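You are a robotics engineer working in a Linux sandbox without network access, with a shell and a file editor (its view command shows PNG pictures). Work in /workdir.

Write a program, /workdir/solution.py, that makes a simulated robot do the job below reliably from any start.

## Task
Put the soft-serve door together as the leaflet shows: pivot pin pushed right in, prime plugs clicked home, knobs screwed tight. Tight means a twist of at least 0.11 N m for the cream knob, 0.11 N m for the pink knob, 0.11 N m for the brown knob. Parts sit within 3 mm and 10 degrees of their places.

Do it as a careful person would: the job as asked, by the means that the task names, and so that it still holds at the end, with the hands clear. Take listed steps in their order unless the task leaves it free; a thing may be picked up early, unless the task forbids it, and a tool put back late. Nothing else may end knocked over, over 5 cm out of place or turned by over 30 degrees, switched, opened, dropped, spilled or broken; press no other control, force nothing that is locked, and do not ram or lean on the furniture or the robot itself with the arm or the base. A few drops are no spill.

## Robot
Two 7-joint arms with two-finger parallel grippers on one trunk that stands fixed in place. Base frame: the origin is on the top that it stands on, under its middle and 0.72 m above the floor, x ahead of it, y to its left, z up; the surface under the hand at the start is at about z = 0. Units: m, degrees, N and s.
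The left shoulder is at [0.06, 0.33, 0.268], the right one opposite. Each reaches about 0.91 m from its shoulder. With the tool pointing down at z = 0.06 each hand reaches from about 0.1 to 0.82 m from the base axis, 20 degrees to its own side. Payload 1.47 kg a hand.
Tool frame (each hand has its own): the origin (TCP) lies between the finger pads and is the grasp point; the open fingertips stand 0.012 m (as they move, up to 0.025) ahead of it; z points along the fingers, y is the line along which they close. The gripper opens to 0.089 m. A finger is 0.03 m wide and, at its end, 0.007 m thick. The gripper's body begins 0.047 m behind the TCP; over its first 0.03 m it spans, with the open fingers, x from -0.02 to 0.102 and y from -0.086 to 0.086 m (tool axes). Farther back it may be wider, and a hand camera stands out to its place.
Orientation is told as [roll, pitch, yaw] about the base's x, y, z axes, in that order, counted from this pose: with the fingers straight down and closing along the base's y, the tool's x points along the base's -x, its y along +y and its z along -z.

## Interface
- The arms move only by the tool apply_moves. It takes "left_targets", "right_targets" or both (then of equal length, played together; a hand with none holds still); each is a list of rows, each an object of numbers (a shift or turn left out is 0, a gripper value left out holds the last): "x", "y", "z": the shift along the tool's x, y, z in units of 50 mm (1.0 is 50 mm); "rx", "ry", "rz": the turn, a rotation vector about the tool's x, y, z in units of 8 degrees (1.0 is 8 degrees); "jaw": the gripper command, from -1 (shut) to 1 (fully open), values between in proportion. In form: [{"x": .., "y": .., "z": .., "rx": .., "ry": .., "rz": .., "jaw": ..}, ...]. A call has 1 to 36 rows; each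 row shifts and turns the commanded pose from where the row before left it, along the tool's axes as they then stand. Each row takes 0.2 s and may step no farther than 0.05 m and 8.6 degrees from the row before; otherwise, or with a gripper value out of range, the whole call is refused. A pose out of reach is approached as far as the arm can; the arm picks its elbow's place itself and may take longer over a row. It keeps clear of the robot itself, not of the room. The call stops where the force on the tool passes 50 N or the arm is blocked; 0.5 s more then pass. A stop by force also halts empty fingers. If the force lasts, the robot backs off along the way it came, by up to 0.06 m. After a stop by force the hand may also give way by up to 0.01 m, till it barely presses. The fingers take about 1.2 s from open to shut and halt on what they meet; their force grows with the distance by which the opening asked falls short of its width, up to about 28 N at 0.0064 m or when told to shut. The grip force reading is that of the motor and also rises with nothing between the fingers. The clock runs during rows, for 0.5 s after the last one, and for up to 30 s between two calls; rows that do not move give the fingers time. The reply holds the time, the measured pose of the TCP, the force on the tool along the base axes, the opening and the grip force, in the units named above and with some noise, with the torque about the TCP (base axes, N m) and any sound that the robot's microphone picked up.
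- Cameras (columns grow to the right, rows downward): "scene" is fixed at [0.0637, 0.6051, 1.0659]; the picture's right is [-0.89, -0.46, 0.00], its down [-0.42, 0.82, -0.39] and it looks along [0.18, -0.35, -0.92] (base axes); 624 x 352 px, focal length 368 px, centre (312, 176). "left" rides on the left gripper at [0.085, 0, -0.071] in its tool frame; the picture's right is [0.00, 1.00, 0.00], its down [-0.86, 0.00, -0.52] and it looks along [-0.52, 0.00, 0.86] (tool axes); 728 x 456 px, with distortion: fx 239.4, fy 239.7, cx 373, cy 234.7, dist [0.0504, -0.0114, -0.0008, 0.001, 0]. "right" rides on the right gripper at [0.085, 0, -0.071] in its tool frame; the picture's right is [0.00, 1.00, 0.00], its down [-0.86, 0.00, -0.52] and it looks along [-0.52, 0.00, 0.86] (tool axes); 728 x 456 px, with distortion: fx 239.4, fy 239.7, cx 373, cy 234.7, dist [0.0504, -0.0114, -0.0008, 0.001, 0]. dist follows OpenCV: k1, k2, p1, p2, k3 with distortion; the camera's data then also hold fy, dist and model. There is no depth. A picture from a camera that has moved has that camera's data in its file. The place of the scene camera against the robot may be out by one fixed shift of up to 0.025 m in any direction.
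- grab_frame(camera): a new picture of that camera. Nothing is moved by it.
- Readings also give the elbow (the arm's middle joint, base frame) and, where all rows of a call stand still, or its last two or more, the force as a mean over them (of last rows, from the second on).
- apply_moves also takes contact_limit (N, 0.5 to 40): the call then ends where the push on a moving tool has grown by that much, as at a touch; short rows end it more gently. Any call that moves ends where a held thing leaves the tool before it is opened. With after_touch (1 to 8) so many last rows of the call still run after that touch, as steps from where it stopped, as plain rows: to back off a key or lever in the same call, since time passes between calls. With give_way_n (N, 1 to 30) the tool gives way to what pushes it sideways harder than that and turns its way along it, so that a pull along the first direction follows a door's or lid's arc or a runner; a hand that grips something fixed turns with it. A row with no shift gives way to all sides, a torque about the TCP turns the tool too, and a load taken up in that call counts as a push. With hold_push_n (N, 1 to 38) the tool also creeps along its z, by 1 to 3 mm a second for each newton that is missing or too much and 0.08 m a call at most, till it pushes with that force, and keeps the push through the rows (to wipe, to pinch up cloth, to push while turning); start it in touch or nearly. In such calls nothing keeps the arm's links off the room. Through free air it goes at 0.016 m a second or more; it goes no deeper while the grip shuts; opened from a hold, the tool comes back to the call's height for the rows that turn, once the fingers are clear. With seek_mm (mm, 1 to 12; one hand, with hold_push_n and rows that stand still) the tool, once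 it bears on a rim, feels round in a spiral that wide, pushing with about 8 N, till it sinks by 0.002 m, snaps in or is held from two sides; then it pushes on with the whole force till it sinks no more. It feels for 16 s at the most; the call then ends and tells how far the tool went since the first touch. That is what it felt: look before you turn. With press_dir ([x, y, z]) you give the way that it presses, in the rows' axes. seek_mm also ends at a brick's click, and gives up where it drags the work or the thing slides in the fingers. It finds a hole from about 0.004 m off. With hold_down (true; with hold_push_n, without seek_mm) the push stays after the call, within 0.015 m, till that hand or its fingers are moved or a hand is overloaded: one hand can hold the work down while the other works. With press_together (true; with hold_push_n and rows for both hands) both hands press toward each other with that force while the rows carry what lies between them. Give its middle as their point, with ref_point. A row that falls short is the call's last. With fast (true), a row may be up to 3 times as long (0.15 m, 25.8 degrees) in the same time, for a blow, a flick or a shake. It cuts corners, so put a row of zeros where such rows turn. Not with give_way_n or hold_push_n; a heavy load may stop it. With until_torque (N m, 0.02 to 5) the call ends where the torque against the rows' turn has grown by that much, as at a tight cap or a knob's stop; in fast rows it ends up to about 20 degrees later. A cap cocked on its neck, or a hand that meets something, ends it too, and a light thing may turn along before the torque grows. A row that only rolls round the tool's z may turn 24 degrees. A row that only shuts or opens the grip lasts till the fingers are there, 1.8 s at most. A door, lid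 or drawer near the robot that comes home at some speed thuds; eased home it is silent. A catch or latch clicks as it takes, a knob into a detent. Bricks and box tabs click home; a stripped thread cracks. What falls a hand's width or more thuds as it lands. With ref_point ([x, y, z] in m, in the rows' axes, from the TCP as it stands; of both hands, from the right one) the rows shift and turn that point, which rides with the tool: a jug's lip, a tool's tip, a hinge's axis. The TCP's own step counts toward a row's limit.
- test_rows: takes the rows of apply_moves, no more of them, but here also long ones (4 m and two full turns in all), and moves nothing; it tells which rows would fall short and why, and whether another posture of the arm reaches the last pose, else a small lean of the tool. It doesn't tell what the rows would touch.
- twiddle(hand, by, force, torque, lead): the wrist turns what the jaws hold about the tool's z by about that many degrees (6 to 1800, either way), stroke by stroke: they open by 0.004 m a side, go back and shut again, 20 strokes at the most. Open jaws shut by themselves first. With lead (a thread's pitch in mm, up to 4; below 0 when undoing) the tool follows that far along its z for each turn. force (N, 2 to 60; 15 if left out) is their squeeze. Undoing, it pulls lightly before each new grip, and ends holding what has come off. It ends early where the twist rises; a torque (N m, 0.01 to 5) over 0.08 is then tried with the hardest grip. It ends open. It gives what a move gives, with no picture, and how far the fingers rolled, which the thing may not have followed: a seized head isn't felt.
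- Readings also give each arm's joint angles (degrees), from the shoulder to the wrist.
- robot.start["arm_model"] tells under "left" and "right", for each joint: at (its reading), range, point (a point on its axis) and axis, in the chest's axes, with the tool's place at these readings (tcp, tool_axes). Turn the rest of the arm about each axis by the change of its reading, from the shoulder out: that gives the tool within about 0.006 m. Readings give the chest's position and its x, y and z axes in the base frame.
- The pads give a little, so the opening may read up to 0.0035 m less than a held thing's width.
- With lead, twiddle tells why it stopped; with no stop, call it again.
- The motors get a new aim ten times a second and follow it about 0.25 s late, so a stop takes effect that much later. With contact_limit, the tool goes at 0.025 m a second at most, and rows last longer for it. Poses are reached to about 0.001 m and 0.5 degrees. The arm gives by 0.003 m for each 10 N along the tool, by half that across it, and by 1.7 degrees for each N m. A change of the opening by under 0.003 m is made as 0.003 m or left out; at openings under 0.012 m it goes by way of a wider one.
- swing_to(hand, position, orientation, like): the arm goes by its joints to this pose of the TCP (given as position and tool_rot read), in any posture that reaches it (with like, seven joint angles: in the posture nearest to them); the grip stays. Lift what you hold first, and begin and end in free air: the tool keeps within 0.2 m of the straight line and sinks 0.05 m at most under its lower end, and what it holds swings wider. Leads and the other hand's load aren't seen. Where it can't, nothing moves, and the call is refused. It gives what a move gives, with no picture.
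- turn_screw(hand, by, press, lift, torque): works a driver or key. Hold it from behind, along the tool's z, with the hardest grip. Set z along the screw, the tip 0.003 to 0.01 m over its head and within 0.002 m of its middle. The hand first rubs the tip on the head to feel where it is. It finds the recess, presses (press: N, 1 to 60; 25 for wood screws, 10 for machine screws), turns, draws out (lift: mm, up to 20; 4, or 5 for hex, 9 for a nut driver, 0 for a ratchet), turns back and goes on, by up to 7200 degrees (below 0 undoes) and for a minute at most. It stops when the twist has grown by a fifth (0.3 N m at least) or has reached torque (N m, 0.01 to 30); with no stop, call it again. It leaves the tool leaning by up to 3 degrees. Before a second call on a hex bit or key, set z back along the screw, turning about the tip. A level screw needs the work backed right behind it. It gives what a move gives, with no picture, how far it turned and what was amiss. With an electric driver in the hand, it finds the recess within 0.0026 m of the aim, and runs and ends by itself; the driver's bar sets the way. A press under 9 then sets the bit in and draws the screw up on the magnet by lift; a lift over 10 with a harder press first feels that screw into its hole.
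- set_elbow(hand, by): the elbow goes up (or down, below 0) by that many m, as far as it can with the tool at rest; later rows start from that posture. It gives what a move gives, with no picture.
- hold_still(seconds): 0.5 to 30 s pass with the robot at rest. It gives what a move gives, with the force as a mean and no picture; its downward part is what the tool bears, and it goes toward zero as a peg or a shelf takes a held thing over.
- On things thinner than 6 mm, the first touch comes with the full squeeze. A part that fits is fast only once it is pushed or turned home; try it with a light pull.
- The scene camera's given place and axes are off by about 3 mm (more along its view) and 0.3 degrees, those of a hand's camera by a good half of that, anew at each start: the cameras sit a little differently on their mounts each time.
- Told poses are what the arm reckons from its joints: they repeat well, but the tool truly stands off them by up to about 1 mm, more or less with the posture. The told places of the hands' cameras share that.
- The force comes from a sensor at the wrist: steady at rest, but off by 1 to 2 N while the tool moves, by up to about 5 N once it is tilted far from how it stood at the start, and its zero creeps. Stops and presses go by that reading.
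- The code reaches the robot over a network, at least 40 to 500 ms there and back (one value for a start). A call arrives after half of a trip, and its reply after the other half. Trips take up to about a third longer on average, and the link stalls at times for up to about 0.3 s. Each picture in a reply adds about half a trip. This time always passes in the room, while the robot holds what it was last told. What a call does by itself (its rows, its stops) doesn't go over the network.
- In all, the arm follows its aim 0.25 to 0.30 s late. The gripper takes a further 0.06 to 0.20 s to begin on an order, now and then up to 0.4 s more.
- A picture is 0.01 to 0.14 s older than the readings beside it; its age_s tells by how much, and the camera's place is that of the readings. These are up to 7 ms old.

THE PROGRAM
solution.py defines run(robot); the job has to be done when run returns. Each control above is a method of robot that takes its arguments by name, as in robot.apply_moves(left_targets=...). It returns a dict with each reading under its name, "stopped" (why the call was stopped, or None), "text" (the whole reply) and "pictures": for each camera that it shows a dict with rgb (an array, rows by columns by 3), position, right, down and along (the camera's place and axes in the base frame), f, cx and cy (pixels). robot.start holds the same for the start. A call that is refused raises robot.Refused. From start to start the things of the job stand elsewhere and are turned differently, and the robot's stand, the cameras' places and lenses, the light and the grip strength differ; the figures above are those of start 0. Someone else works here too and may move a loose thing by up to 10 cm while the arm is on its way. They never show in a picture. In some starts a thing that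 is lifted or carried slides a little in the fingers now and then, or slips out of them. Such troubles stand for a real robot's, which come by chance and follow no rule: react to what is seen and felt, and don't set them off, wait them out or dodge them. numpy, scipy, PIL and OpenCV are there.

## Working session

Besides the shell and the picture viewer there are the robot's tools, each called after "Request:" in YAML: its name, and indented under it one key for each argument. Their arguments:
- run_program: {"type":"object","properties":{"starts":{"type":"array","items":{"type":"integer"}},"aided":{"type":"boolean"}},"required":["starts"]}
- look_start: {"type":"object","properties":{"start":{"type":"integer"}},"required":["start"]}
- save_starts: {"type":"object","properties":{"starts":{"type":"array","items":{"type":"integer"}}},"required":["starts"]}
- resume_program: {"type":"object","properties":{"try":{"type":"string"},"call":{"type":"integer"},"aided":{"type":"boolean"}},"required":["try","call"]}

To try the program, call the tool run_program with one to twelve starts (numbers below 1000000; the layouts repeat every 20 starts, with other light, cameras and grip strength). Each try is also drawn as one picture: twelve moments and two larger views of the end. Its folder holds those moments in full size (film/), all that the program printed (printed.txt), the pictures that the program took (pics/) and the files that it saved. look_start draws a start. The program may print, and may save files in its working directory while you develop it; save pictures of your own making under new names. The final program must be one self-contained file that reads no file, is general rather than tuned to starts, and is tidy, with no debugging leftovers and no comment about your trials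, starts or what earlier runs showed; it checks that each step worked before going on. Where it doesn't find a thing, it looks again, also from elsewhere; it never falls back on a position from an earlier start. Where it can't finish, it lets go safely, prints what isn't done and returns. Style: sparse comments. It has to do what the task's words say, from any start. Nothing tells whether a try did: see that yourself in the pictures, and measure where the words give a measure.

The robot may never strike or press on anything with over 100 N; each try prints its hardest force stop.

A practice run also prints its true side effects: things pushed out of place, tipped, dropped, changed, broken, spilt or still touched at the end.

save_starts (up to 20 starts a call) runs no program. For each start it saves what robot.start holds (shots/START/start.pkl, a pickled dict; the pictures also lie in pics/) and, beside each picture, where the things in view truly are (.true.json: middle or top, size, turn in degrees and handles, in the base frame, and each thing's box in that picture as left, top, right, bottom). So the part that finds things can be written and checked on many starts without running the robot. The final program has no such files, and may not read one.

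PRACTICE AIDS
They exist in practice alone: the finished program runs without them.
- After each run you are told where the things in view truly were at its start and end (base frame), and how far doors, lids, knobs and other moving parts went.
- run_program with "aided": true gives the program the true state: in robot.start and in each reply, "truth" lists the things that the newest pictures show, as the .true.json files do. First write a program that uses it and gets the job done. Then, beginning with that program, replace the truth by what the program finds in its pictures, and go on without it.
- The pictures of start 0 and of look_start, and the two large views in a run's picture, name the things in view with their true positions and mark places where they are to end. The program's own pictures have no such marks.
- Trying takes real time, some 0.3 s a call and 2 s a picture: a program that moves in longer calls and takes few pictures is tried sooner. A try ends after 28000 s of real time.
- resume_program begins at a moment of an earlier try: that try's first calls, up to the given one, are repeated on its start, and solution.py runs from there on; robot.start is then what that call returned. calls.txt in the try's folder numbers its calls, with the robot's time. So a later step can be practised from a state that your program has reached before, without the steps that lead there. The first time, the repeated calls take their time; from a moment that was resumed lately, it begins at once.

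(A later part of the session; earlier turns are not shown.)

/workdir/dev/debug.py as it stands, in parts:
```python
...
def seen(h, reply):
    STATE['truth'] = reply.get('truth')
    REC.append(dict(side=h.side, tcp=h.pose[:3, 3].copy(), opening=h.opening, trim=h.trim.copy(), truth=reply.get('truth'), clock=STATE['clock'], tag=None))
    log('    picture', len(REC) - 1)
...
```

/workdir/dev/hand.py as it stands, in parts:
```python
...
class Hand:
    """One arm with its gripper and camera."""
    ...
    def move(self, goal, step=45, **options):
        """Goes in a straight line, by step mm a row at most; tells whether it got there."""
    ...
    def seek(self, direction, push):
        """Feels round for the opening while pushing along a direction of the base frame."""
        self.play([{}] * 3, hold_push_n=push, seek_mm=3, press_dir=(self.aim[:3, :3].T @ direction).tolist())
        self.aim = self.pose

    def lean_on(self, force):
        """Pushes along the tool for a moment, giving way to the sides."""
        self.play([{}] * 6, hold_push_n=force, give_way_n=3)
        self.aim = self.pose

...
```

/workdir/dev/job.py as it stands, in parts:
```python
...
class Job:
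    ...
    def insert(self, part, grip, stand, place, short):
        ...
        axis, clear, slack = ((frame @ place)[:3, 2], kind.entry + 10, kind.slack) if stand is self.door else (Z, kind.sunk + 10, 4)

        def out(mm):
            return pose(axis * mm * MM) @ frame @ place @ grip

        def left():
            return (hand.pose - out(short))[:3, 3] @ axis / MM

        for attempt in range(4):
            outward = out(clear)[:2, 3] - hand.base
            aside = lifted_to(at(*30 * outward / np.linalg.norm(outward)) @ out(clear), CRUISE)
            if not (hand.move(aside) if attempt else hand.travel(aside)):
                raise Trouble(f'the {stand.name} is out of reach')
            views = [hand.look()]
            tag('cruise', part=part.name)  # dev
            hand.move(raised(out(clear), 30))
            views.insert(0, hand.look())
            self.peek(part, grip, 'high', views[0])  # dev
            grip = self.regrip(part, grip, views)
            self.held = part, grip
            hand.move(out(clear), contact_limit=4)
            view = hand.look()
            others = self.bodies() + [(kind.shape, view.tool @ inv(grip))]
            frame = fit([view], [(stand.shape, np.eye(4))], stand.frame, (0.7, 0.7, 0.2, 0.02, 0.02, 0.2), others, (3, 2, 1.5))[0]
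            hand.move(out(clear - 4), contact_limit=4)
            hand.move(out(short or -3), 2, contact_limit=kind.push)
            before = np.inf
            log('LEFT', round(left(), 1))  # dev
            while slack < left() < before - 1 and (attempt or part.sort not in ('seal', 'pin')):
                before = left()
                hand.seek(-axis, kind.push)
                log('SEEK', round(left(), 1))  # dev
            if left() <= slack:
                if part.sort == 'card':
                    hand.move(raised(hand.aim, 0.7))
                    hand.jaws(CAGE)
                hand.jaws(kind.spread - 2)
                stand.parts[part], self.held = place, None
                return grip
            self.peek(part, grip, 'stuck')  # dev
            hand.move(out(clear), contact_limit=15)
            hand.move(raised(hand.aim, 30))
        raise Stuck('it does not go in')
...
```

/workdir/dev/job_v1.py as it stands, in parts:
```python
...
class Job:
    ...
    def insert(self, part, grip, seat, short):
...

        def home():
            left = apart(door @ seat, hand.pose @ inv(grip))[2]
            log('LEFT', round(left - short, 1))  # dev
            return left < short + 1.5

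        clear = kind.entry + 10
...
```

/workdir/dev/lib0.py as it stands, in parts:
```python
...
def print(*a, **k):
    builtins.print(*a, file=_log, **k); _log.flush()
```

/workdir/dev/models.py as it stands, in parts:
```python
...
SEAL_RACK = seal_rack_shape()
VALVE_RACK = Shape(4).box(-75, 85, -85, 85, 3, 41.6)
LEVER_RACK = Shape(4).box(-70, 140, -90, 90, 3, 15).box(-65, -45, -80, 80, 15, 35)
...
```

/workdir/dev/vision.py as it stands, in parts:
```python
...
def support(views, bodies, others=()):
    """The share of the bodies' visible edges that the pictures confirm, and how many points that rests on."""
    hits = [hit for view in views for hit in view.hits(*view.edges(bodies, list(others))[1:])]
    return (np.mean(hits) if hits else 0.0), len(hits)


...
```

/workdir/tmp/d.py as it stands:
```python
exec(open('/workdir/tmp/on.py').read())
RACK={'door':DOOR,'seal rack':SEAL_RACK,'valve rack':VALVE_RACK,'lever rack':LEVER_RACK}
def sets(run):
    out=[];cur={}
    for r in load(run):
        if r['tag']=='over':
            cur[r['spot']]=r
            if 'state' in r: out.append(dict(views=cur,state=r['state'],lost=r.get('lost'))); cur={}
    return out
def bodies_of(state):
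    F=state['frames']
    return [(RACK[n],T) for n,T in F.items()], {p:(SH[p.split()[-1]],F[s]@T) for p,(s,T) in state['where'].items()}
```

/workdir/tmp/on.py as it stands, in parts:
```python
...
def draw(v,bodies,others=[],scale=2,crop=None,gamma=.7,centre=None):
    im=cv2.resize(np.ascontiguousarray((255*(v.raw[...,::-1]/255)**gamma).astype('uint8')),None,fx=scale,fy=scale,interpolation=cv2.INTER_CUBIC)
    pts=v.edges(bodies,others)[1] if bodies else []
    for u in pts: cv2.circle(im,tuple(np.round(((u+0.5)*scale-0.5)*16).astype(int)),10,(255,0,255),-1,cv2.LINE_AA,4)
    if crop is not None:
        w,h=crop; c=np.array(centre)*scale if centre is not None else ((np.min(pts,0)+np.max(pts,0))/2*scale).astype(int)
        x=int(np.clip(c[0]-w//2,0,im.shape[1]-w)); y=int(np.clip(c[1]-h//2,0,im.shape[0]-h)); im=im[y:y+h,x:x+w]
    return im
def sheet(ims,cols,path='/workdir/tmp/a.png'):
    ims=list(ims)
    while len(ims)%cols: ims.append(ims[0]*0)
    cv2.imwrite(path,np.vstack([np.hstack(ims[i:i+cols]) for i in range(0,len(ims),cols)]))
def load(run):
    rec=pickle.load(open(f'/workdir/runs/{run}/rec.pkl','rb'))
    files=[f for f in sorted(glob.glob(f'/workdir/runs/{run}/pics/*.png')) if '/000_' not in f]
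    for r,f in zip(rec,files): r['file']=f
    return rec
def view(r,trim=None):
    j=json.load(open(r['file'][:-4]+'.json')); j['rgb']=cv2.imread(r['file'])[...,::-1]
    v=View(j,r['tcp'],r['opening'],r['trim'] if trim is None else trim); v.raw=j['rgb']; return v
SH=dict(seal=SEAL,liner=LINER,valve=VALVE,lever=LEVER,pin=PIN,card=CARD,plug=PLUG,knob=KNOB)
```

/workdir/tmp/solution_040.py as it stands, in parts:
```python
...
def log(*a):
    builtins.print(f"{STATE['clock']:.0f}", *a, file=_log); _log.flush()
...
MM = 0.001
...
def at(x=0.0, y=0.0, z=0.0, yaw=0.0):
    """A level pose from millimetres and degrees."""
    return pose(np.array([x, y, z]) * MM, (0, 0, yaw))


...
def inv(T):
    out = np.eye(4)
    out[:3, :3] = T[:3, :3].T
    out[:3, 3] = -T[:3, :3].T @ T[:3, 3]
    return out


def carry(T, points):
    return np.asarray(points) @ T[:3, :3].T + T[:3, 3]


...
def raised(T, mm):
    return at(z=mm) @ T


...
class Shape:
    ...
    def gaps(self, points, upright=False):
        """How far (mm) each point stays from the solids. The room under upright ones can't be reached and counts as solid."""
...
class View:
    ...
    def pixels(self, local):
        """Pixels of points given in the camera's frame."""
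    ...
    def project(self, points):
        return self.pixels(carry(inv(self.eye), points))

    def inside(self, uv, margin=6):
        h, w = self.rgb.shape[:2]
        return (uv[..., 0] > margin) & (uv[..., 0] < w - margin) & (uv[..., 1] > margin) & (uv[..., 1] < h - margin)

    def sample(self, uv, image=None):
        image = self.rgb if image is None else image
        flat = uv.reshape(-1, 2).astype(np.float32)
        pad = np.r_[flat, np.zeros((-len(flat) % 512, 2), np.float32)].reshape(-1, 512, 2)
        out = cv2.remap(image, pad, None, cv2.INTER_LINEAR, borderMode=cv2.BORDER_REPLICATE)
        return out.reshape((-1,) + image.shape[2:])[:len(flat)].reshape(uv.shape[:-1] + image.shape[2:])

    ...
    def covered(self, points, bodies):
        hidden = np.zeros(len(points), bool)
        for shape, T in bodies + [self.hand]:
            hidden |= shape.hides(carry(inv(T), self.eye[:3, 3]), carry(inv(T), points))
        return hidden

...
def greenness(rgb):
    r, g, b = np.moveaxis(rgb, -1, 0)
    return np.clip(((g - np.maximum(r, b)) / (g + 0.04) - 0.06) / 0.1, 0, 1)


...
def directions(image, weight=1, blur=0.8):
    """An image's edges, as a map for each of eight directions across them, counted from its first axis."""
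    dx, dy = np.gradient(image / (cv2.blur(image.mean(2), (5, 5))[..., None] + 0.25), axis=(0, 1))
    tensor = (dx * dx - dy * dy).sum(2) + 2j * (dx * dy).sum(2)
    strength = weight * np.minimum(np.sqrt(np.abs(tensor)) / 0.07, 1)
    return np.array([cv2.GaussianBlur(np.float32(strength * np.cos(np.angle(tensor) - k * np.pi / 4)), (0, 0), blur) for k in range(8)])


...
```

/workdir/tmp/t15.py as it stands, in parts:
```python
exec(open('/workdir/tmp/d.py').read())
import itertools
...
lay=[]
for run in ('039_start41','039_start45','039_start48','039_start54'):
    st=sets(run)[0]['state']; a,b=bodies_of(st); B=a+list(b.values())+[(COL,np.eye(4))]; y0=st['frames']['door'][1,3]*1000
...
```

View /workdir/tmp/a.png

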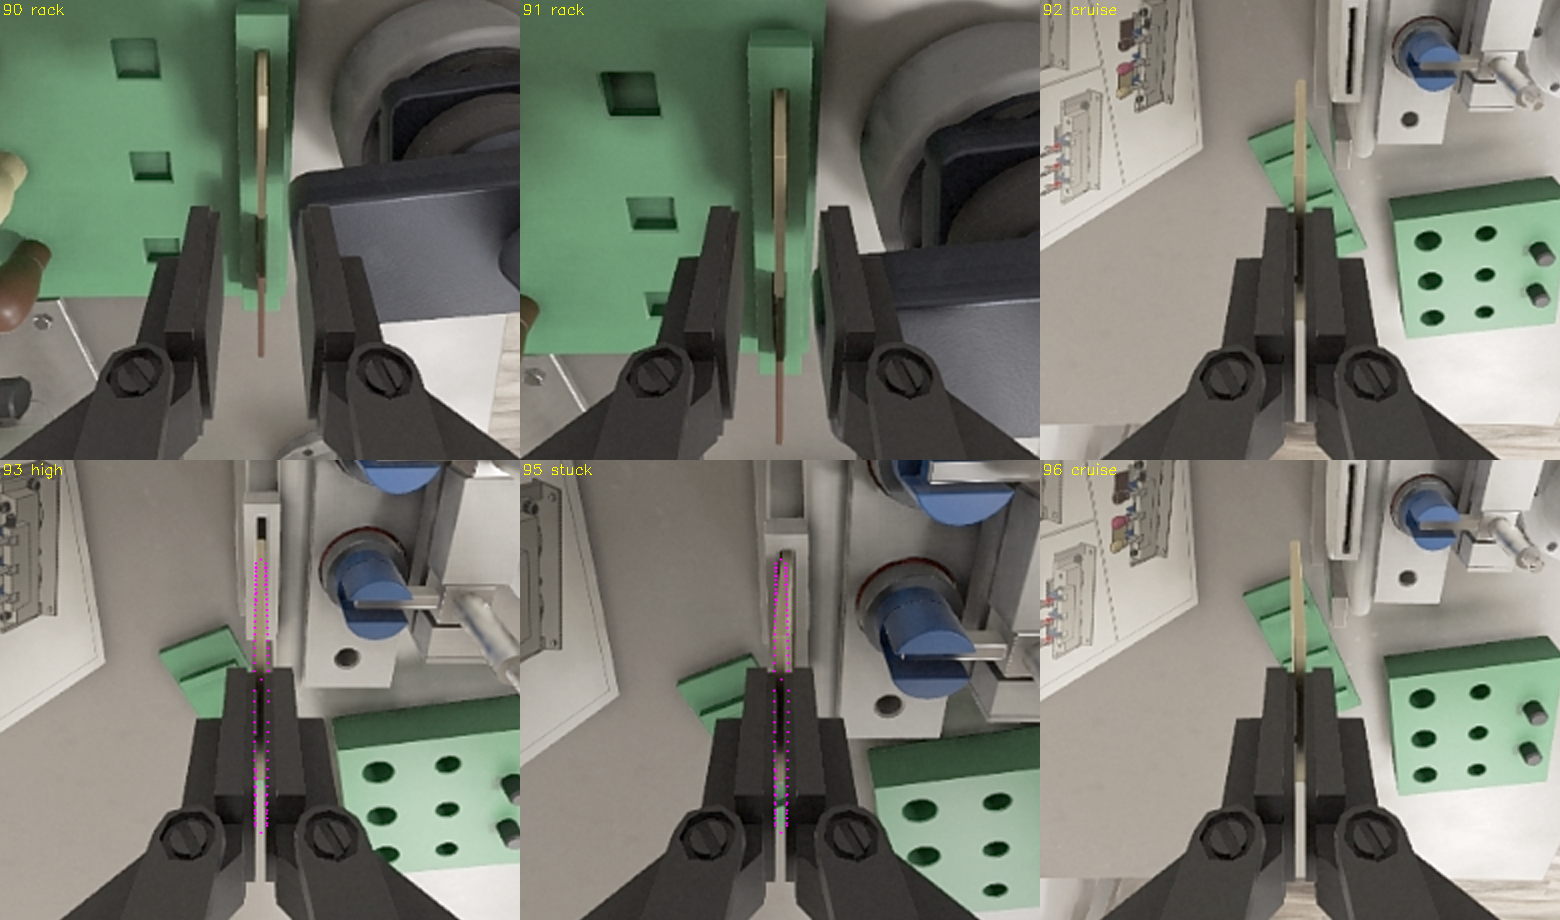

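```bash
cd /workdir; awk '/PART vanilla/,/TROUBLE/' runs/040_start106/log.txt | grep 'seek<' | sed 's/.*q \[[^]]*\]//' | cut -c1-330; echo; cat runs/040_start1*/log.txt | grep 'seek<' | sed 's/.*q \[[^]]*\]//; s/.*first touch: \[[^]]*\]//; s/left\|right//g' | sort | uniq -c; cat runs/040_start1*/log.txt | grep -B1 '^[0-9]* SEEK' | grep -v '^--' | sed -E 's/.*F (\[[^]]*\]).*first touch: (\[[^]]*\]).*/\1 \2/' | paste - - | awk '{print}' | cut -c1-100 | head -70
```

```text
 the left tool went since the first touch: [0.0008, -0.0001, -0.0109] | stopped in row 3 (left hand): it sank and bears again, or is held from two sides; the commanded pose is now the measured one
 the left tool went since the first touch: [0.0001, 0.0019, -0.0006]
 the left tool went since the first touch: [-0.0001, 0.0, -0.0109] | stopped in row 3 (left hand): it sank and bears again, or is held from two sides; the commanded pose is now the measured one
 the left tool went since the first touch: [-0.0009, 0.0007, -0.0005]
 the left tool went since the first touch: [-0.0009, 0.0018, -0.0005]
 the left tool went since the first touch: [0.0018, 0.0016, -0.0006]
 the left tool went since the first touch: [-0.0014, -0.0003, -0.0009]
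 the left tool went since the first touch: [-0.0005, 0.0017, -0.0008]
 the left tool went since the first touch: [-0.0007, 0.0019, -0.0007]
 the left tool went since the first touch: [0.0019, 0.0013, -0.0007]

     15 
     44  | stopped in row 3 ( hand): it sank and bears again, or is held from two sides; the commanded pose is now the measured one
[-0.1, -0.2, 0.5] [-0.0017, 0.0003, -0.0006]	190 SEEK -0.9
[-0.2, -0.3, 1.1] [0.0006, 0.0, -0.0071]	728 SEEK -5.5
[-0.8, 3.7, 8.0] [0.0008, 0.0001, -0.0048]	198 SEEK 56.2
[-1.2, -0.3, 0.4] [0.0005, 0.004, -0.0213]	209 SEEK 34.8
[0.0, 0.3, 1.0] [-0.0016, -0.0006, -0.0629]	289 SEEK -0.5
[0.3, 0.1, 0.1] [0.0003, 0.0002, -0.0169]	395 SEEK 3.0
[0.1, 0.6, 0.7] [-0.0016, -0.0018, -0.0039]	401 SEEK -1.0
[0.5, 0.4, 1.2] [-0.0017, 0.0017, -0.004]	539 SEEK -0.6
[-0.3, -0.1, 0.5] [-0.0023, -0.0004, -0.0621]	290 SEEK -1.2
[-0.1, 0.7, 0.7] [0.0016, -0.0013, -0.0035]	470 SEEK 0.0
[-0.5, 0.0, 0.0] [-0.0012, -0.0002, -0.0151]	714 SEEK -6.6
[1.0, -1.0, 2.3] [0.0032, 0.0, -0.0001]	415 SEEK 3.1
[0.9, -1.3, 0.6] [-0.0009, 0.0019, -0.0001]	510 SEEK -0.1
[-0.6, -1.0, 0.7] [-0.0002, -0.0003, -0.0084]	716 SEEK -6.7
[-0.2, 0.1, 1.0] [-0.0026, 0.001, -0.0619]	254 SEEK -2.0
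[0.3, 0.1, 0.9] [0.0008, -0.0001, -0.0109]	639 SEEK 16.3
[-0.2, -4.8, 4.2] [0.0001, 0.0019, -0.0006]	656 SEEK 15.6
[-0.1, 0.0, 1.1] [-0.0001, 0.0, -0.0109]	672 SEEK 15.7
[0.7, 0.1, 4.3] [-0.0009, 0.0007, -0.0005]	689 SEEK 15.2
[1.2, -2.1, 3.5] [-0.0009, 0.0018, -0.0005]	718 SEEK 14.8
[0.4, -2.9, 4.5] [0.0018, 0.0016, -0.0006]	746 SEEK 14.2
[3.1, 1.3, 2.8] [-0.0014, -0.0003, -0.0009]	782 SEEK 12.6
[0.5, -2.0, 4.9] [-0.0005, 0.0017, -0.0008]	812 SEEK 11.8
[-0.6, -3.0, 4.0] [-0.0007, 0.0019, -0.0007]	843 SEEK 11.4
[-2.3, 1.0, 5.2] [0.0019, 0.0013, -0.0007]	874 SEEK 10.4
[0.4, -2.8, 7.6] [-0.0012, 0.0001, -0.0046]	324 SEEK 56.4
[0.7, 0.5, 7.5] [0.0008, -0.0001, -0.0065]	341 SEEK 50.0
[0.3, 0.5, 1.5] [-0.0015, 0.0006, -0.0518]	346 SEEK -1.9
[0.8, 0.3, 0.5] [-0.0008, -0.0013, -0.0039]	608 SEEK -0.9
[-0.6, 0.1, 0.7] [-0.0034, -0.0001, -0.0036]	661 SEEK -0.2
[0.4, 0.2, 0.5] [-0.0008, -0.0003, -0.0112]	817 SEEK -0.2
[0.9, -1.5, 1.1] [-0.0013, 0.0004, -0.0149]	980 SEEK -6.5
[0.3, -0.3, 0.1] [0.0008, 0.0007, -0.017]	602 SEEK 4.0
[0.4, 0.8, 0.6] [0.0041, -0.0002, 0.0]	615 SEEK 3.9
[-0.1, -0.1, 0.2] [0.0, 0.0013, -0.021]	636 SEEK 0.1
[-5.2, -3.9, 5.4] [0.0022, 0.0018, -0.0001]	808 SEEK -0.2
[1.9, -1.6, 7.5] [-0.0012, 0.0006, -0.0056]	239 SEEK 54.9
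[-0.1, -0.4, 0.9] [0.0007, -0.0021, -0.0561]	257 SEEK -1.5
[-0.2, 0.9, 0.9] [-0.0002, -0.0006, -0.004]	556 SEEK -0.4
[-0.5, 0.4, 0.5] [-0.0004, 0.0003, -0.0115]	806 SEEK 0.2
[-0.4, 0.5, 0.8] [-0.0006, -0.0006, -0.0144]	858 SEEK -6.9
[-0.3, -0.3, 0.7] [-0.0012, 0.0005, -0.062]	189 SEEK -2.1
[-0.4, 0.1, 0.6] [-0.0022, 0.0004, -0.0604]	282 SEEK -0.8
[-0.4, -0.2, 0.5] [-0.0003, 0.0003, -0.0106]	442 SEEK 3.2
[-0.5, -0.5, 0.8] [-0.0017, 0.001, -0.0002]	447 SEEK 2.9
[-0.1, -0.3, 0.6] [-0.0002, 0.0012, -0.0039]	466 SEEK -0.4
[-0.5, 0.2, 0.3] [-0.0011, 0.0004, -0.0147]	714 SEEK -5.6
[-0.2, 0.2, 1.0] [-0.0011, 0.0015, -0.0149]	765 SEEK -5.7
[-0.6, 1.5, 0.6] [-0.0001, -0.0014, -0.0003]	198 SEEK -1.1
[1.3, -1.4, 7.3] [0.0003, 0.0008, -0.0084]	252 SEEK 52.2
[-1.2, 0.2, 0.4] [0.0015, 0.0, -0.0259]	261 SEEK 26.2
[-0.1, -0.5, 1.0] [0.0012, -0.0012, -0.0169]	472 SEEK 3.2
[-0.1, 1.2, 0.5] [-0.0025, -0.0016, -0.0039]	487 SEEK -0.7
[0.0, 0.2, 0.5] [-0.0009, -0.0011, -0.0171]	529 SEEK 3.1
[0.1, 0.1, 1.0] [-0.0012, -0.0006, -0.0035]	536 SEEK -0.5
[0.1, 0.1, 0.2] [0.0016, -0.0013, -0.017]	577 SEEK 3.6
[0.2, 1.3, 0.6] [-0.0013, -0.0011, -0.0038]	584 SEEK -0.1
[0.2, 0.1, 0.1] [-0.0007, 0.001, -0.0116]	720 SEEK -0.3
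[0.1, 0.2, 0.5] [-0.0011, -0.0009, -0.0139]	765 SEEK -6.0
```

```bash
cd /workdir; grep -l 'left the tool' runs/*/log.txt; for r in 040_start102 040_start107; do grep -B3 'left the tool' runs/$r/log.txt | cut -c1-250; done; cat > tmp/t17.py <<'EOF'
exec(open('/workdir/tmp/on.py').read())
R=load('040_start102'); ims=[]
for i,r in list(enumerate(R))[-8:]:
    v=view(r); im=draw(v,[],scale=1); cv2.putText(im,f"{i} {r['tag']} {r.get('spot')}",(2,14),0,.5,(0,255,255),1); ims.append(im)
sheet([ims[i] for i in (0,2,3,4)],2)
EOF
python3 tmp/t17.py
```

```text
runs/009_start0/log.txt
runs/022_start0/log.txt
runs/022_start1/log.txt
runs/022_start14/log.txt
runs/022_start19/log.txt
runs/022_start9/log.txt
runs/029_start11/log.txt
runs/030_start11/log.txt
runs/039_start48/log.txt
runs/040_start102/log.txt
runs/040_start107/log.txt
418     move<approach [175.9 -65.   58.2  -0.2  -0.  155. ] w 24.8 0.1 F [0.3, 0.0, -0.2] q [ 68   7   6 141  -2  33  50] 
420     jaws<pick [175.9 -65.1  58.1  -0.2   0.1 154.5] w 10.8 26.8 F [0.2, -0.1, -0.1] q [ 68   7   6 141  -2  32  49] 
421     move<pick [175.9 -65.3  75.6  -0.2  -0.  154.6] w 10.8 26.6 F [0.2, -0.1, -1.1] q [ 68   4   6 140  -1  36  49] 
423     move<rise [175.3 -65.4 275.8  -0.1   0.1 154.5] w 0.0 21.9 F [0.5, 0.0, -0.9] q [ 71 -13   3 122   0  70  48] stopped in row 5 (left hand): the held thing left the tool; the commanded pose is now the measured one
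114 REFIT [-0.1 -0.2 -0.  -0.  -0.  -0.1] [0.7, 348.0] [0.81, 76.0] at [361.4 459.   18.8 -15.8] None
116     move<approach [361.4 458.7  65.1   0.1   0.1 164.2] w 40.3 0.0 F [-0.1, 0.0, -0.2] q [-23  -8  -1 158   0  31 -39] 
118     move<approach [361.  458.4  39.5   0.1   0.1 164.2] w 40.3 0.1 F [-0.5, 0.2, -0.3] q [-22  -3  -1 158   0  25 -39] 
121     jaws<pick [361.  458.4  39.7   0.1   0.1 164.2] w 19.8 1.9 F [-0.7, 0.3, 0.0] q [-22  -3  -1 158   0  25 -39] stopped in row 1 (left hand): the held thing left the tool; the commanded pose is now the measured one
```

View /workdir/tmp/a.png

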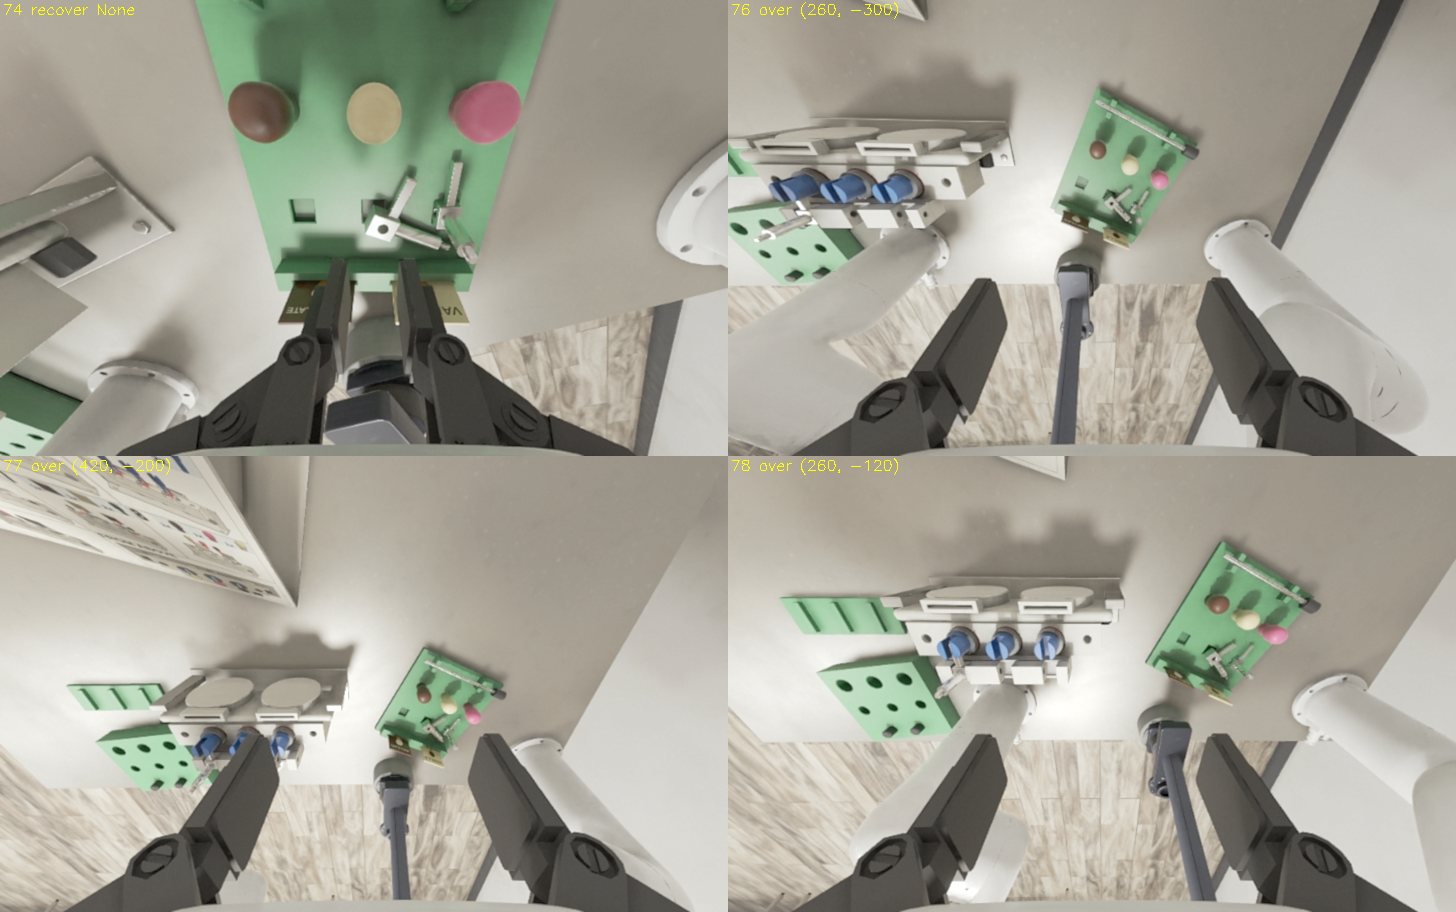

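```bash
cd /workdir
python3 - <<'EOF'
p='dev/hand.py'; s=open(p).read()
s=s.replace('''    def lean_on(self''','''    def caught(self):
        """Whether what the fingers hold sits in something that keeps it from going sideways."""
        start = self.aim
        self.move(start @ at(z=-2))
        free = self.move(self.aim @ at(y=4), 0.5, contact_limit=3)
        self.move(start, 1.5, contact_limit=4)
        return not free

    def lean_on(self''')
open(p,'w').write(s)
p='dev/job.py'; s=open(p).read()
old=s[s.index("            before = np.inf\n"):s.index("                if part.sort == 'card':\n                    hand.move(raised(hand.aim, 0.7))")]
new='''            before, done = np.inf, home()
            log('LEFT', round(left(), 1))  # dev
            while not done and left() < before - 1 and (attempt or part.sort not in ('seal', 'pin')):
                before = left()
                hand.seek(-axis, kind.push)
                log('SEEK', round(left(), 1))  # dev
                done = home()
            if done:
'''
s=s.replace(old,new)
s=s.replace('''        for attempt in range(4):
            outward''','''        def home():
            return left() <= slack or part.sort == 'card' and hand.caught()

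        for attempt in range(4):
            outward''')
open(p,'w').write(s)
EOF
cat > dev/search.py <<'EOF'


def novelty(before, now):
    """For each pixel, how surely it shows something that the earlier picture from the same spot doesn't."""
    h, w = now.rgb.shape[:2]
    rays = now.rays(np.stack(np.meshgrid(np.arange(w), np.arange(h)), -1))
    ground = now.eye[:3, 3] + rays * (0.05 - now.eye[2, 3]) / np.minimum(rays[:, 2:], -0.1)
    old, near = before.sample(before.project(ground).reshape(h, w, 2)), np.ones((3, 3))
    change = np.maximum(cv2.erode(old, near) - now.rgb, now.rgb - cv2.dilate(old, near)).max(2) / (old.mean(2) + 0.15)
    return cv2.dilate(np.clip((change - 0.04) / 0.08, 0, 1) * (1 - greenness(now.rgb)), near)


def newcomers(views, news, bodies, moved, middle):
    """Clouds of points that look new from all sides and aren't where parts were moved from or to, the largest first."""
    points = np.mgrid[-60:600:5, -600:600:5, 3:170:6].reshape(3, -1).T * MM + (0, middle, 0)
    signs = []
    for view, new in zip(views, news):
        uv = view.project(points)
        signs.append(np.where(view.inside(uv), view.sample(uv, new), np.nan))
    keep = np.nansum(signs, 0) > 1.4
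    points, signs = points[keep], np.array(signs)[:, keep]
    signs[[view.covered(points, bodies) for view in views]] = np.nan
    keep = np.nansum(signs, 0) - 2 * np.nansum(1 - signs, 0) > 1.2
    for shape, T in moved:
        keep &= shape.gaps(carry(inv(T), points)) > 7
    points, clouds = points[keep], []
    while len(points) > 5 and len(clouds) < 6:
        distance = np.linalg.norm(points[:, None] - points[::len(points) // 300 + 1], axis=2)
        near = distance[:, (distance < 0.03).sum(0).argmax()] < 0.06
        clouds.append(points[near])
        points = points[~near]
    return clouds


def clues(view, new, parts):
    """Maps of how much each pixel speaks for an edge of the lost part, by direction, from blunt to sharp."""
    free = np.ones(new.shape, np.uint8)
    for shape, T in parts:
        uv = view.project(carry(T, shape.edges(carry(inv(T), view.eye[:3, 3]))[0]))
        cv2.fillConvexPoly(free, cv2.convexHull(np.int32(uv.round())), 0)
    free = cv2.erode(free, np.ones((3, 3)))
    edges = free * (directions(view.rgb, new, 0.5) + PAR['in'] * new - PAR['out'])
    return [np.array([cv2.GaussianBlur(cv2.dilate(np.float32(e), np.ones((k, k))), (0, 0), blur) for e in edges]) for k, blur in PAR['scales']]

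PAR={'in':0.3,'out':0.4,'scales':((5,2),(3,1.2),(1,0.7)),'count':20000}

def rate(views, maps, shape, turns, places):
    """How much of the shape's edges the maps bear out, for many poses at once."""
    step = (len(shape.marks) + 2 * len(shape.flanks)) // 48 + 1
    marks, flanks = shape.marks[::step], shape.flanks[::step]
    axis = turns[:, None, :, 2]
    centres = places[:, None] + axis * flanks[:, 3:4] * MM
    fixed = places[:, None] + marks[:, :3] @ turns.transpose(0, 2, 1) * MM
    tangents = np.concatenate([marks[:, 3:] @ turns.transpose(0, 2, 1), axis.repeat(2 * len(flanks), 1)], 1)
    score = 0
    for view, directed in zip(views, maps):
        side = np.cross(axis, places[:, None] - view.eye[:3, 3])
        side = side / np.linalg.norm(side, axis=2, keepdims=True) * flanks[:, 2:3] * MM
        local = carry(inv(view.eye), np.concatenate([fixed, centres + side, centres - side], 1)).astype(np.float32)
        along = (tangents @ view.eye[:3, :3]).astype(np.float32)
        du, dv = np.moveaxis(along[..., :2] - local[..., :2] * along[..., 2:] / local[..., 2:], -1, 0)
        u, v = np.moveaxis(np.rint(view.pixels(local)).astype(int), -1, 0)
        k = np.rint(np.arctan2(-dv, du) * 8 / np.pi).astype(int) % 8
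        hits = directed[k, v.clip(0, directed.shape[1] - 1), u.clip(0, directed.shape[2] - 1)] * np.minimum(np.hypot(du, dv), 1)
        score = score + np.maximum(hits.mean(1), -0.05)
    return score


def guess_poses(views, maps, shape, length, cloud):
    """The poses of a shape that reach into the cloud and match best, from many tried at random and then improved."""
    rng, count = np.random.default_rng(0), PAR['count']
    angles = np.c_[rng.uniform(0, 360, count), rng.normal(90, 20, count), rng.uniform(0, 360, count)]
    angles[::6, 1] = np.degrees(np.arccos(rng.uniform(-1, 1, len(angles[::6]))))
    turns = Rotation.from_euler('ZYZ', angles, degrees=True).as_matrix()
    places = rng.choice(cloud, count) - turns[:, :, 2] * rng.uniform(0, length * MM, (count, 1))
    blunt = [m[0] for m in maps]
    scores = np.concatenate([rate(views, blunt, shape, turns[i:i + 5000], places[i:i + 5000]) for i in range(0, count, 5000)])
    for keep, mm, level in ((300, 6, 0), (200, 4, 0), (150, 4, 1), (100, 3, 1), (80, 3, 1), (60, 2, 2), (40, 2, 2), (30, 1, 2)):
        best = np.argsort(-scores)[:keep]
        twist = rng.normal(0, mm / (length / 2 + 15), (keep, 24, 3)) * (1, 1, 3)
        shift = rng.normal(0, 0.7 * mm * MM, (keep, 24, 3))
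        twist[:, 0] = shift[:, 0] = 0
        tried = turns[best, None] @ Rotation.from_rotvec(twist.reshape(-1, 3)).as_matrix().reshape(keep, -1, 3, 3)
        spots = places[best, None] + shift + (turns[best, None] - tried)[..., 2] * length / 2 * MM
        rated = rate(views, [m[level] for m in maps], shape, tried.reshape(-1, 3, 3), spots.reshape(-1, 3)).reshape(keep, -1)
        won = np.arange(keep), rated.argmax(1)
        turns, places, scores = tried[won], spots[won], rated[won]
    return [(scores[i], np.r_[np.c_[turns[i], places[i]], [[0, 0, 0, 1]]]) for i in np.argsort(-scores)]
EOF
cat > tmp/t16.py <<'EOF'
exec(open('/workdir/tmp/d.py').read())
import sys,os
from multiprocessing import Pool
LEN=dict(seal=4,liner=90,valve=82,lever=71,pin=174,card=60,plug=40,knob=48)
for a in sys.argv[1:]: exec(a)
def case(arg):
    run,k=arg; S=sets(run)
    t0=time.time(); sort=S[k]['lost'].split()[-1]
    pairs=[(view(S[k-1]['views'][s]),view(S[k]['views'][s])) for s in S[k]['views'] if s in S[k-1]['views']]
    a,b=bodies_of(S[k]['state']); _,b0=bodies_of(S[k-1]['state'])
    mv=lambda A,B:[x for n,x in A.items() if n not in B or np.abs(B[n][1]-x[1]).max()>.02]
    views=[p[1] for p in pairs]; news=[novelty(*p) for p in pairs]
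    cl=newcomers(views,news,a+list(b.values()),mv(b,b0)+mv(b0,b),S[k]['state']['frames']['door'][1,3])
    maps=[clues(v,n,mv(b,b0)) for v,n in zip(views,news)]
    G=sorted([guess_poses(views,maps,SH[sort],LEN[sort],c)[0] for c in cl],key=lambda g:-g[0])
    def tr(s): return {tuple((np.array(t['centre'])*1000).round().astype(int).tolist())+(t['tilt'],) for r in s['views'].values() for t in r['truth'] if sort in t['name']}
    known=[carry(T,(0,0,0.02))*1000 for n,(sh,T) in b.items() if sort in n]
    new=[t for t in tr(S[k]) if all(np.linalg.norm(np.subtract(t[:2],o[:2]))>2 for o in list(tr(S[k-1]))+known)]
    C=[carry(T,(.0155*(sort=='lever'),0,LEN[sort]/2e3))*1000 for s,T in G]
    err=[round(np.linalg.norm(c-new[0][:3])) for c in C] if new else []
    txt=f"{run[-2:]} {sort} {new[:1]} err {err[:4]} sc {[round(float(s),2) for s,T in G[:3]]} tilt {round(np.degrees(np.arccos(G[0][1][2,2]))) if G else 0} {round(time.time()-t0)}s"
    if G:
        T=G[0][1]; c=np.array(new[0][:3])/1000 if new else C[0]/1000; v=min(views,key=lambda v:np.linalg.norm(v.project(c[None])[0]-(373,150)))
        im=draw(v,[(SH[sort],T)],scale=2.5,crop=(240,200),centre=v.project(c[None])[0])
    else: im=np.zeros((200,240,3),'uint8')
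    cv2.putText(im,run[-2:]+sort,(2,14),0,.5,(0,255,255),1)
    return txt,im
jobs=[(run,k) for run in ('039_start41','039_start45','039_start48','039_start54') for k in range(1,len(sets(run)))]
with Pool(2) as P: out=P.map(case,jobs,1)
for t,_ in out: print(t)
sheet([o[1] for o in out],8)
EOF
OMP_NUM_THREADS=1 python3 tmp/t16.py
```

```text
41 seal [(237, 198, 125, 173)] err [3] sc [2.47] tilt 3 3s
41 liner [(235, 523, 14, 86)] err [6, 6, 16, 298] sc [0.86, 0.85, 0.6] tilt 86 11s
41 valve [(152, 453, 12, 86)] err [3, 269, 18, 129] sc [0.5, 0.4, 0.32] tilt 84 11s
41 lever [(252, 199, 125, 180)] err [51, 7, 229] sc [0.25, 0.22, -0.01] tilt 81 6s
41 pin [(278, 15, 18, 90)] err [5, 5, 51, 277] sc [1.12, 1.09, 0.56] tilt 85 11s
41 card [(322, 387, 5, 94)] err [1, 162, 523, 517] sc [2.61, 0.51, 0.35] tilt 85 13s
41 plug [(257, 411, 10, 94)] err [115, 253, 464, 450] sc [0.29, 0.12, 0.11] tilt 102 23s
41 knob [(229, 194, 19, 90)] err [410, 454, 331, 277] sc [0.31, 0.26, -0.16] tilt 85 7s
45 seal [(388, 50, 18, 160)] err [2] sc [2.67] tilt 166 3s
45 liner [(310, -24, 14, 86)] err [3, 7, 259, 294] sc [0.81, 0.64, -0.05] tilt 82 10s
45 valve [(190, 207, 41, 180)] err [5, 16, 491, 496] sc [1.35, 1.24, 0.45] tilt 171 10s
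45 lever [(756, -87, 7, 94)] err [582, 417, 392] sc [0.09, 0.02, -0.01] tilt 36 6s
45 pin [(204, -574, 20, 87)] err [7, 7, 7, 331] sc [0.43, 0.43, 0.41] tilt 82 7s
45 card [(332, -274, 2, 90)] err [2, 365, 356] sc [2.7, 0.4, 0.27] tilt 91 5s
45 plug [] err [] sc [0.32, 0.19, 0.16] tilt 89 11s
45 knob [] err [] sc [2.01, -0.03] tilt 86 4s
48 seal [(382, 521, 21, 180)] err [] sc [] tilt 0 2s
48 liner [(306, 518, 14, 86)] err [2, 300, 297, 280] sc [0.94, -0.09, -0.12] tilt 88 10s
48 valve [(235, 495, 12, 86)] err [3, 31, 4, 306] sc [0.97, 0.89, 0.6] tilt 91 11s
48 lever [(179, -21, 53, 62)] err [3, 280] sc [0.37, 0.03] tilt 66 5s
48 pin [(244, -47, 18, 90)] err [2, 4, 324, 149] sc [0.78, 0.76, -0.15] tilt 88 7s
48 card [] err [] sc [] tilt 0 2s
48 plug [] err [] sc [0.06, 0.06, -0.05] tilt 40 8s
48 knob [] err [] sc [0.83, 0.48, -0.14] tilt 131 6s
54 seal [(325, 201, 13, 180)] err [2] sc [2.43] tilt 177 3s
54 liner [(236, -144, 139, 86)] err [4, 1, 1, 372] sc [0.89, 0.88, 0.74] tilt 86 7s
54 valve [(208, 25, 12, 86)] err [227, 225, 5, 198] sc [0.41, 0.35, 0.27] tilt 85 11s
54 lever [(229, -450, 27, 81)] err [3, 25, 340] sc [0.97, 0.9, 0.06] tilt 80 6s
54 pin [(336, -446, 36, 96)] err [4, 315, 319, 507] sc [0.22, 0.2, 0.18] tilt 97 12s
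54 card [] err [] sc [0.31, -0.17] tilt 89 5s
54 plug [] err [] sc [0.15, 0.13, 0.08] tilt 85 7s
54 knob [] err [] sc [2.44, 0.43, 0.4] tilt 78 9s
```

View /workdir/tmp/a.png

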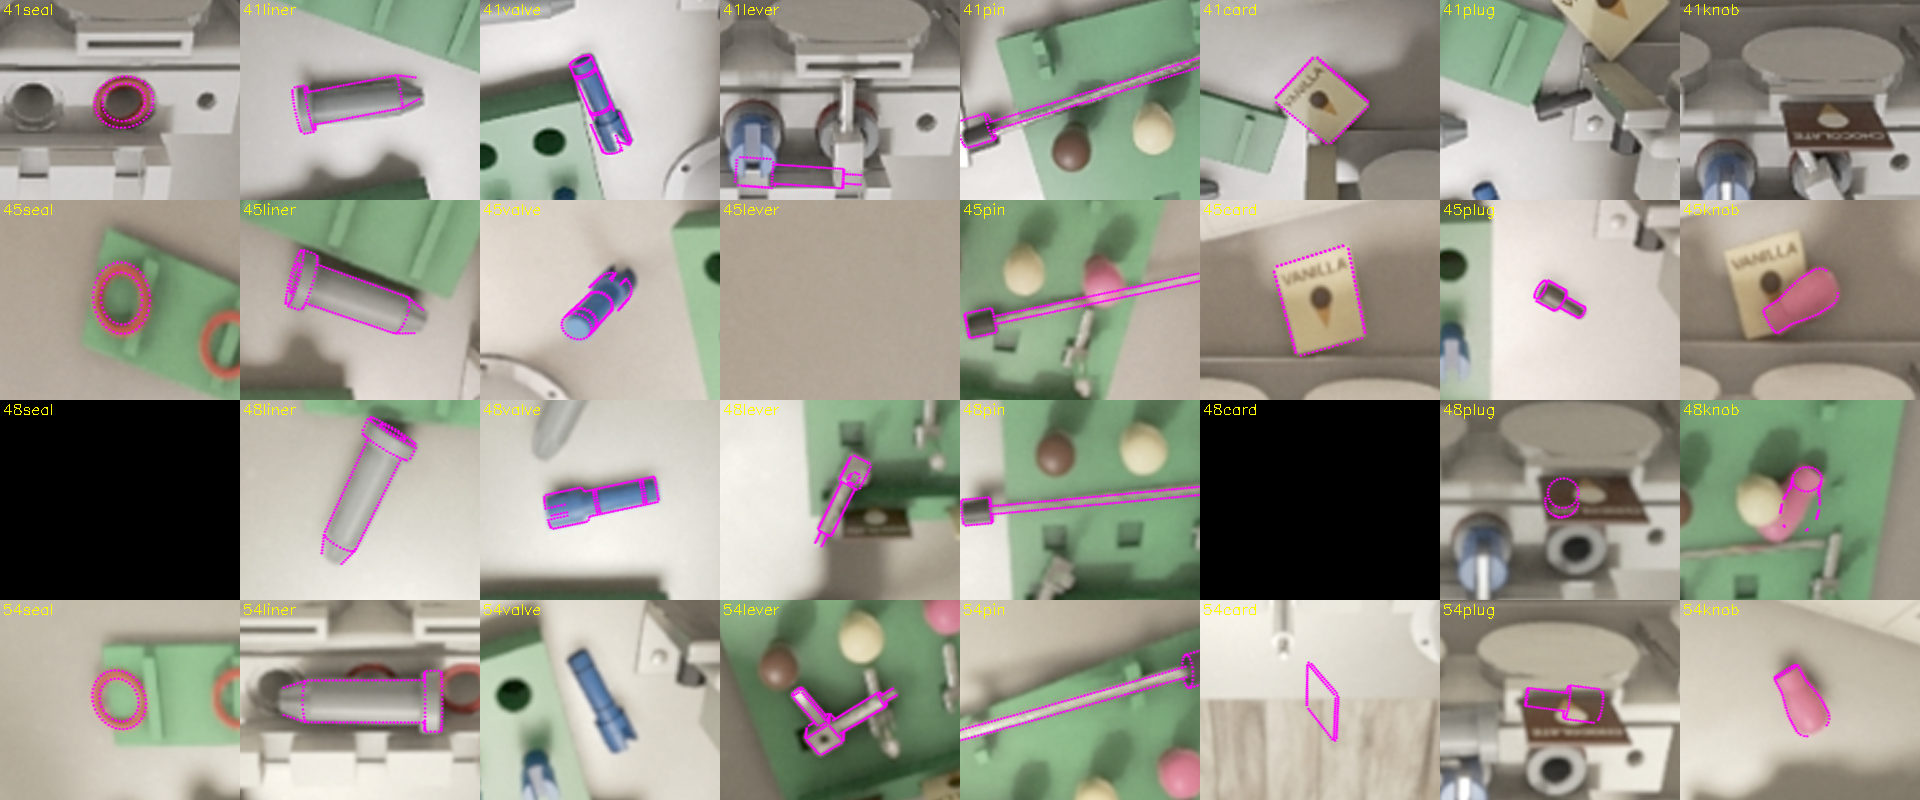

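```bash
cd /workdir
python3 - <<'EOF'
import json,glob,numpy as np
for s in range(20):
    T={}
    for f in glob.glob(f'/workdir/shots/{s}/pics/*.true.json'):
        j=json.load(open(f)); j=j if isinstance(j,list) else j.get('things',j)
        for t in j: T[t['name']]=t
    l=[t for n,t in T.items() if 'leaflet' in n]
    d=[t for n,t in T.items() if 'door' in n and 'leaflet' not in n]
    print(s,[(np.round(np.array(t['centre'])*1000).astype(int).tolist(),t['yaw']) for t in l+d[:1]], sorted(T) if s==0 else '')
EOF
```

```text
0 [] ['brown knob', 'cream knob', 'draw lever', 'draw valve', 'pink knob', 'pivot pin', 'prime plug', 'spout liner', 'spout seal']
1 [] 
2 [] 
3 [] 
4 [] 
5 [] 
6 [] 
7 [] 
8 [] 
9 [] 
10 [] 
11 [] 
12 [] 
13 [] 
14 [] 
15 [] 
16 [] 
17 [] 
18 [] 
19 [] 
```

```bash
cd /workdir; python3 - <<'EOF'
import pickle,numpy as np,glob
for f in sorted(glob.glob('/workdir/runs/033_*/rec.pkl')+glob.glob('/workdir/runs/02[12]_*/rec.pkl')+glob.glob('/workdir/runs/039_*/rec.pkl')):
    T={}
    for r in pickle.load(open(f,'rb')):
        for t in r['truth'] or []: T.setdefault(t['name'],t)
    print(f.split('/')[-2],[(np.round(np.array(t['centre'])*1000).astype(int).tolist(),t['yaw']) for n,t in T.items() if 'leaflet' in n], [np.round(np.array(t['centre'])*1000).astype(int).tolist() for n,t in T.items() if 'door' in n and 'leaflet' not in n][:1])
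print(sorted(T))
EOF
```

```text
021_start1 [] []
021_start14 [([557, -165, 133], -107.0)] []
021_start19 [] []
021_start8 [] []
022_start0 [] []
022_start1 [] []
022_start14 [([557, -165, 133], -107.0)] []
022_start19 [] []
022_start2 [] []
022_start9 [] []
033_start20 [] []
033_start21 [] []
033_start22 [] []
033_start23 [] []
033_start24 [] []
033_start25 [] []
033_start26 [] []
033_start27 [] []
033_start28 [] []
033_start29 [] []
033_start30 [([521, 276, 133], -86.0)] []
033_start31 [([492, -348, 133], -77.0)] []
039_start41 [] []
039_start45 [] []
039_start48 [] []
039_start54 [] []
['chocolate card', 'cream knob', 'draw lever', 'draw valve', 'pink knob', 'pivot pin', 'spout liner', 'spout seal', 'vanilla card']
```

```bash
cd /workdir; cat > tmp/t18.py <<'EOF'
exec(open('/workdir/tmp/on.py').read())
RACK={'seal':SEAL_RACK,'liner':VALVE_RACK,'valve':VALVE_RACK,'plug':VALVE_RACK}
import collections
pres=collections.defaultdict(list); absent=collections.defaultdict(list)
for s in (100,101,103,104,105,107,108,109,110,111):
    R=[r for r in load(f'040_start{s}') if r['tag']=='rack']; slots={r['part']:r['slot'] for r in R}; seen=set(); prev=None
    for r in R:
        if r['part'] in seen: continue
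        seen.add(r['part']); v=view(r); sort=r['part'].split()[-1]; F=r['frame']
        oth=[(RACK.get(sort,LEVER_RACK),F)]+[(SH[n.split()[-1]],F@slots[n]) for n in r['present'] if n!=r['part']]
        pres[sort].append(support([v],[(SH[sort],F@r['slot'])],oth)[0])
        if prev and prev.split()[-1]==sort: absent[sort].append(support([v],[(SH[sort],F@slots[prev])],oth+[(SH[sort],F@r['slot'])])[0])
        prev=r['part']
for k in pres: print(k,np.percentile(pres[k],[0,10,50]),np.percentile(absent[k] or [0],[50,90,100]))
EOF
python3 tmp/t18.py
```

```text
seal [0.98 0.99 1.  ] [0.01 0.02 0.03]
liner [0.64 0.67 0.74] [0.13 0.16 0.18]
valve [0.75 0.79 0.86] [0.08 0.09 0.11]
lever [0.68 0.74 0.8 ] [0.08 0.1  0.11]
pin [0.65 0.66 0.7 ] [0. 0. 0.]
card [0.73 0.77 0.9 ] [0.29 0.36 0.43]
plug [0.72 0.75 0.87] [0.02 0.03 0.04]
knob [0.67 0.78 0.87] [0. 0. 0.]
```

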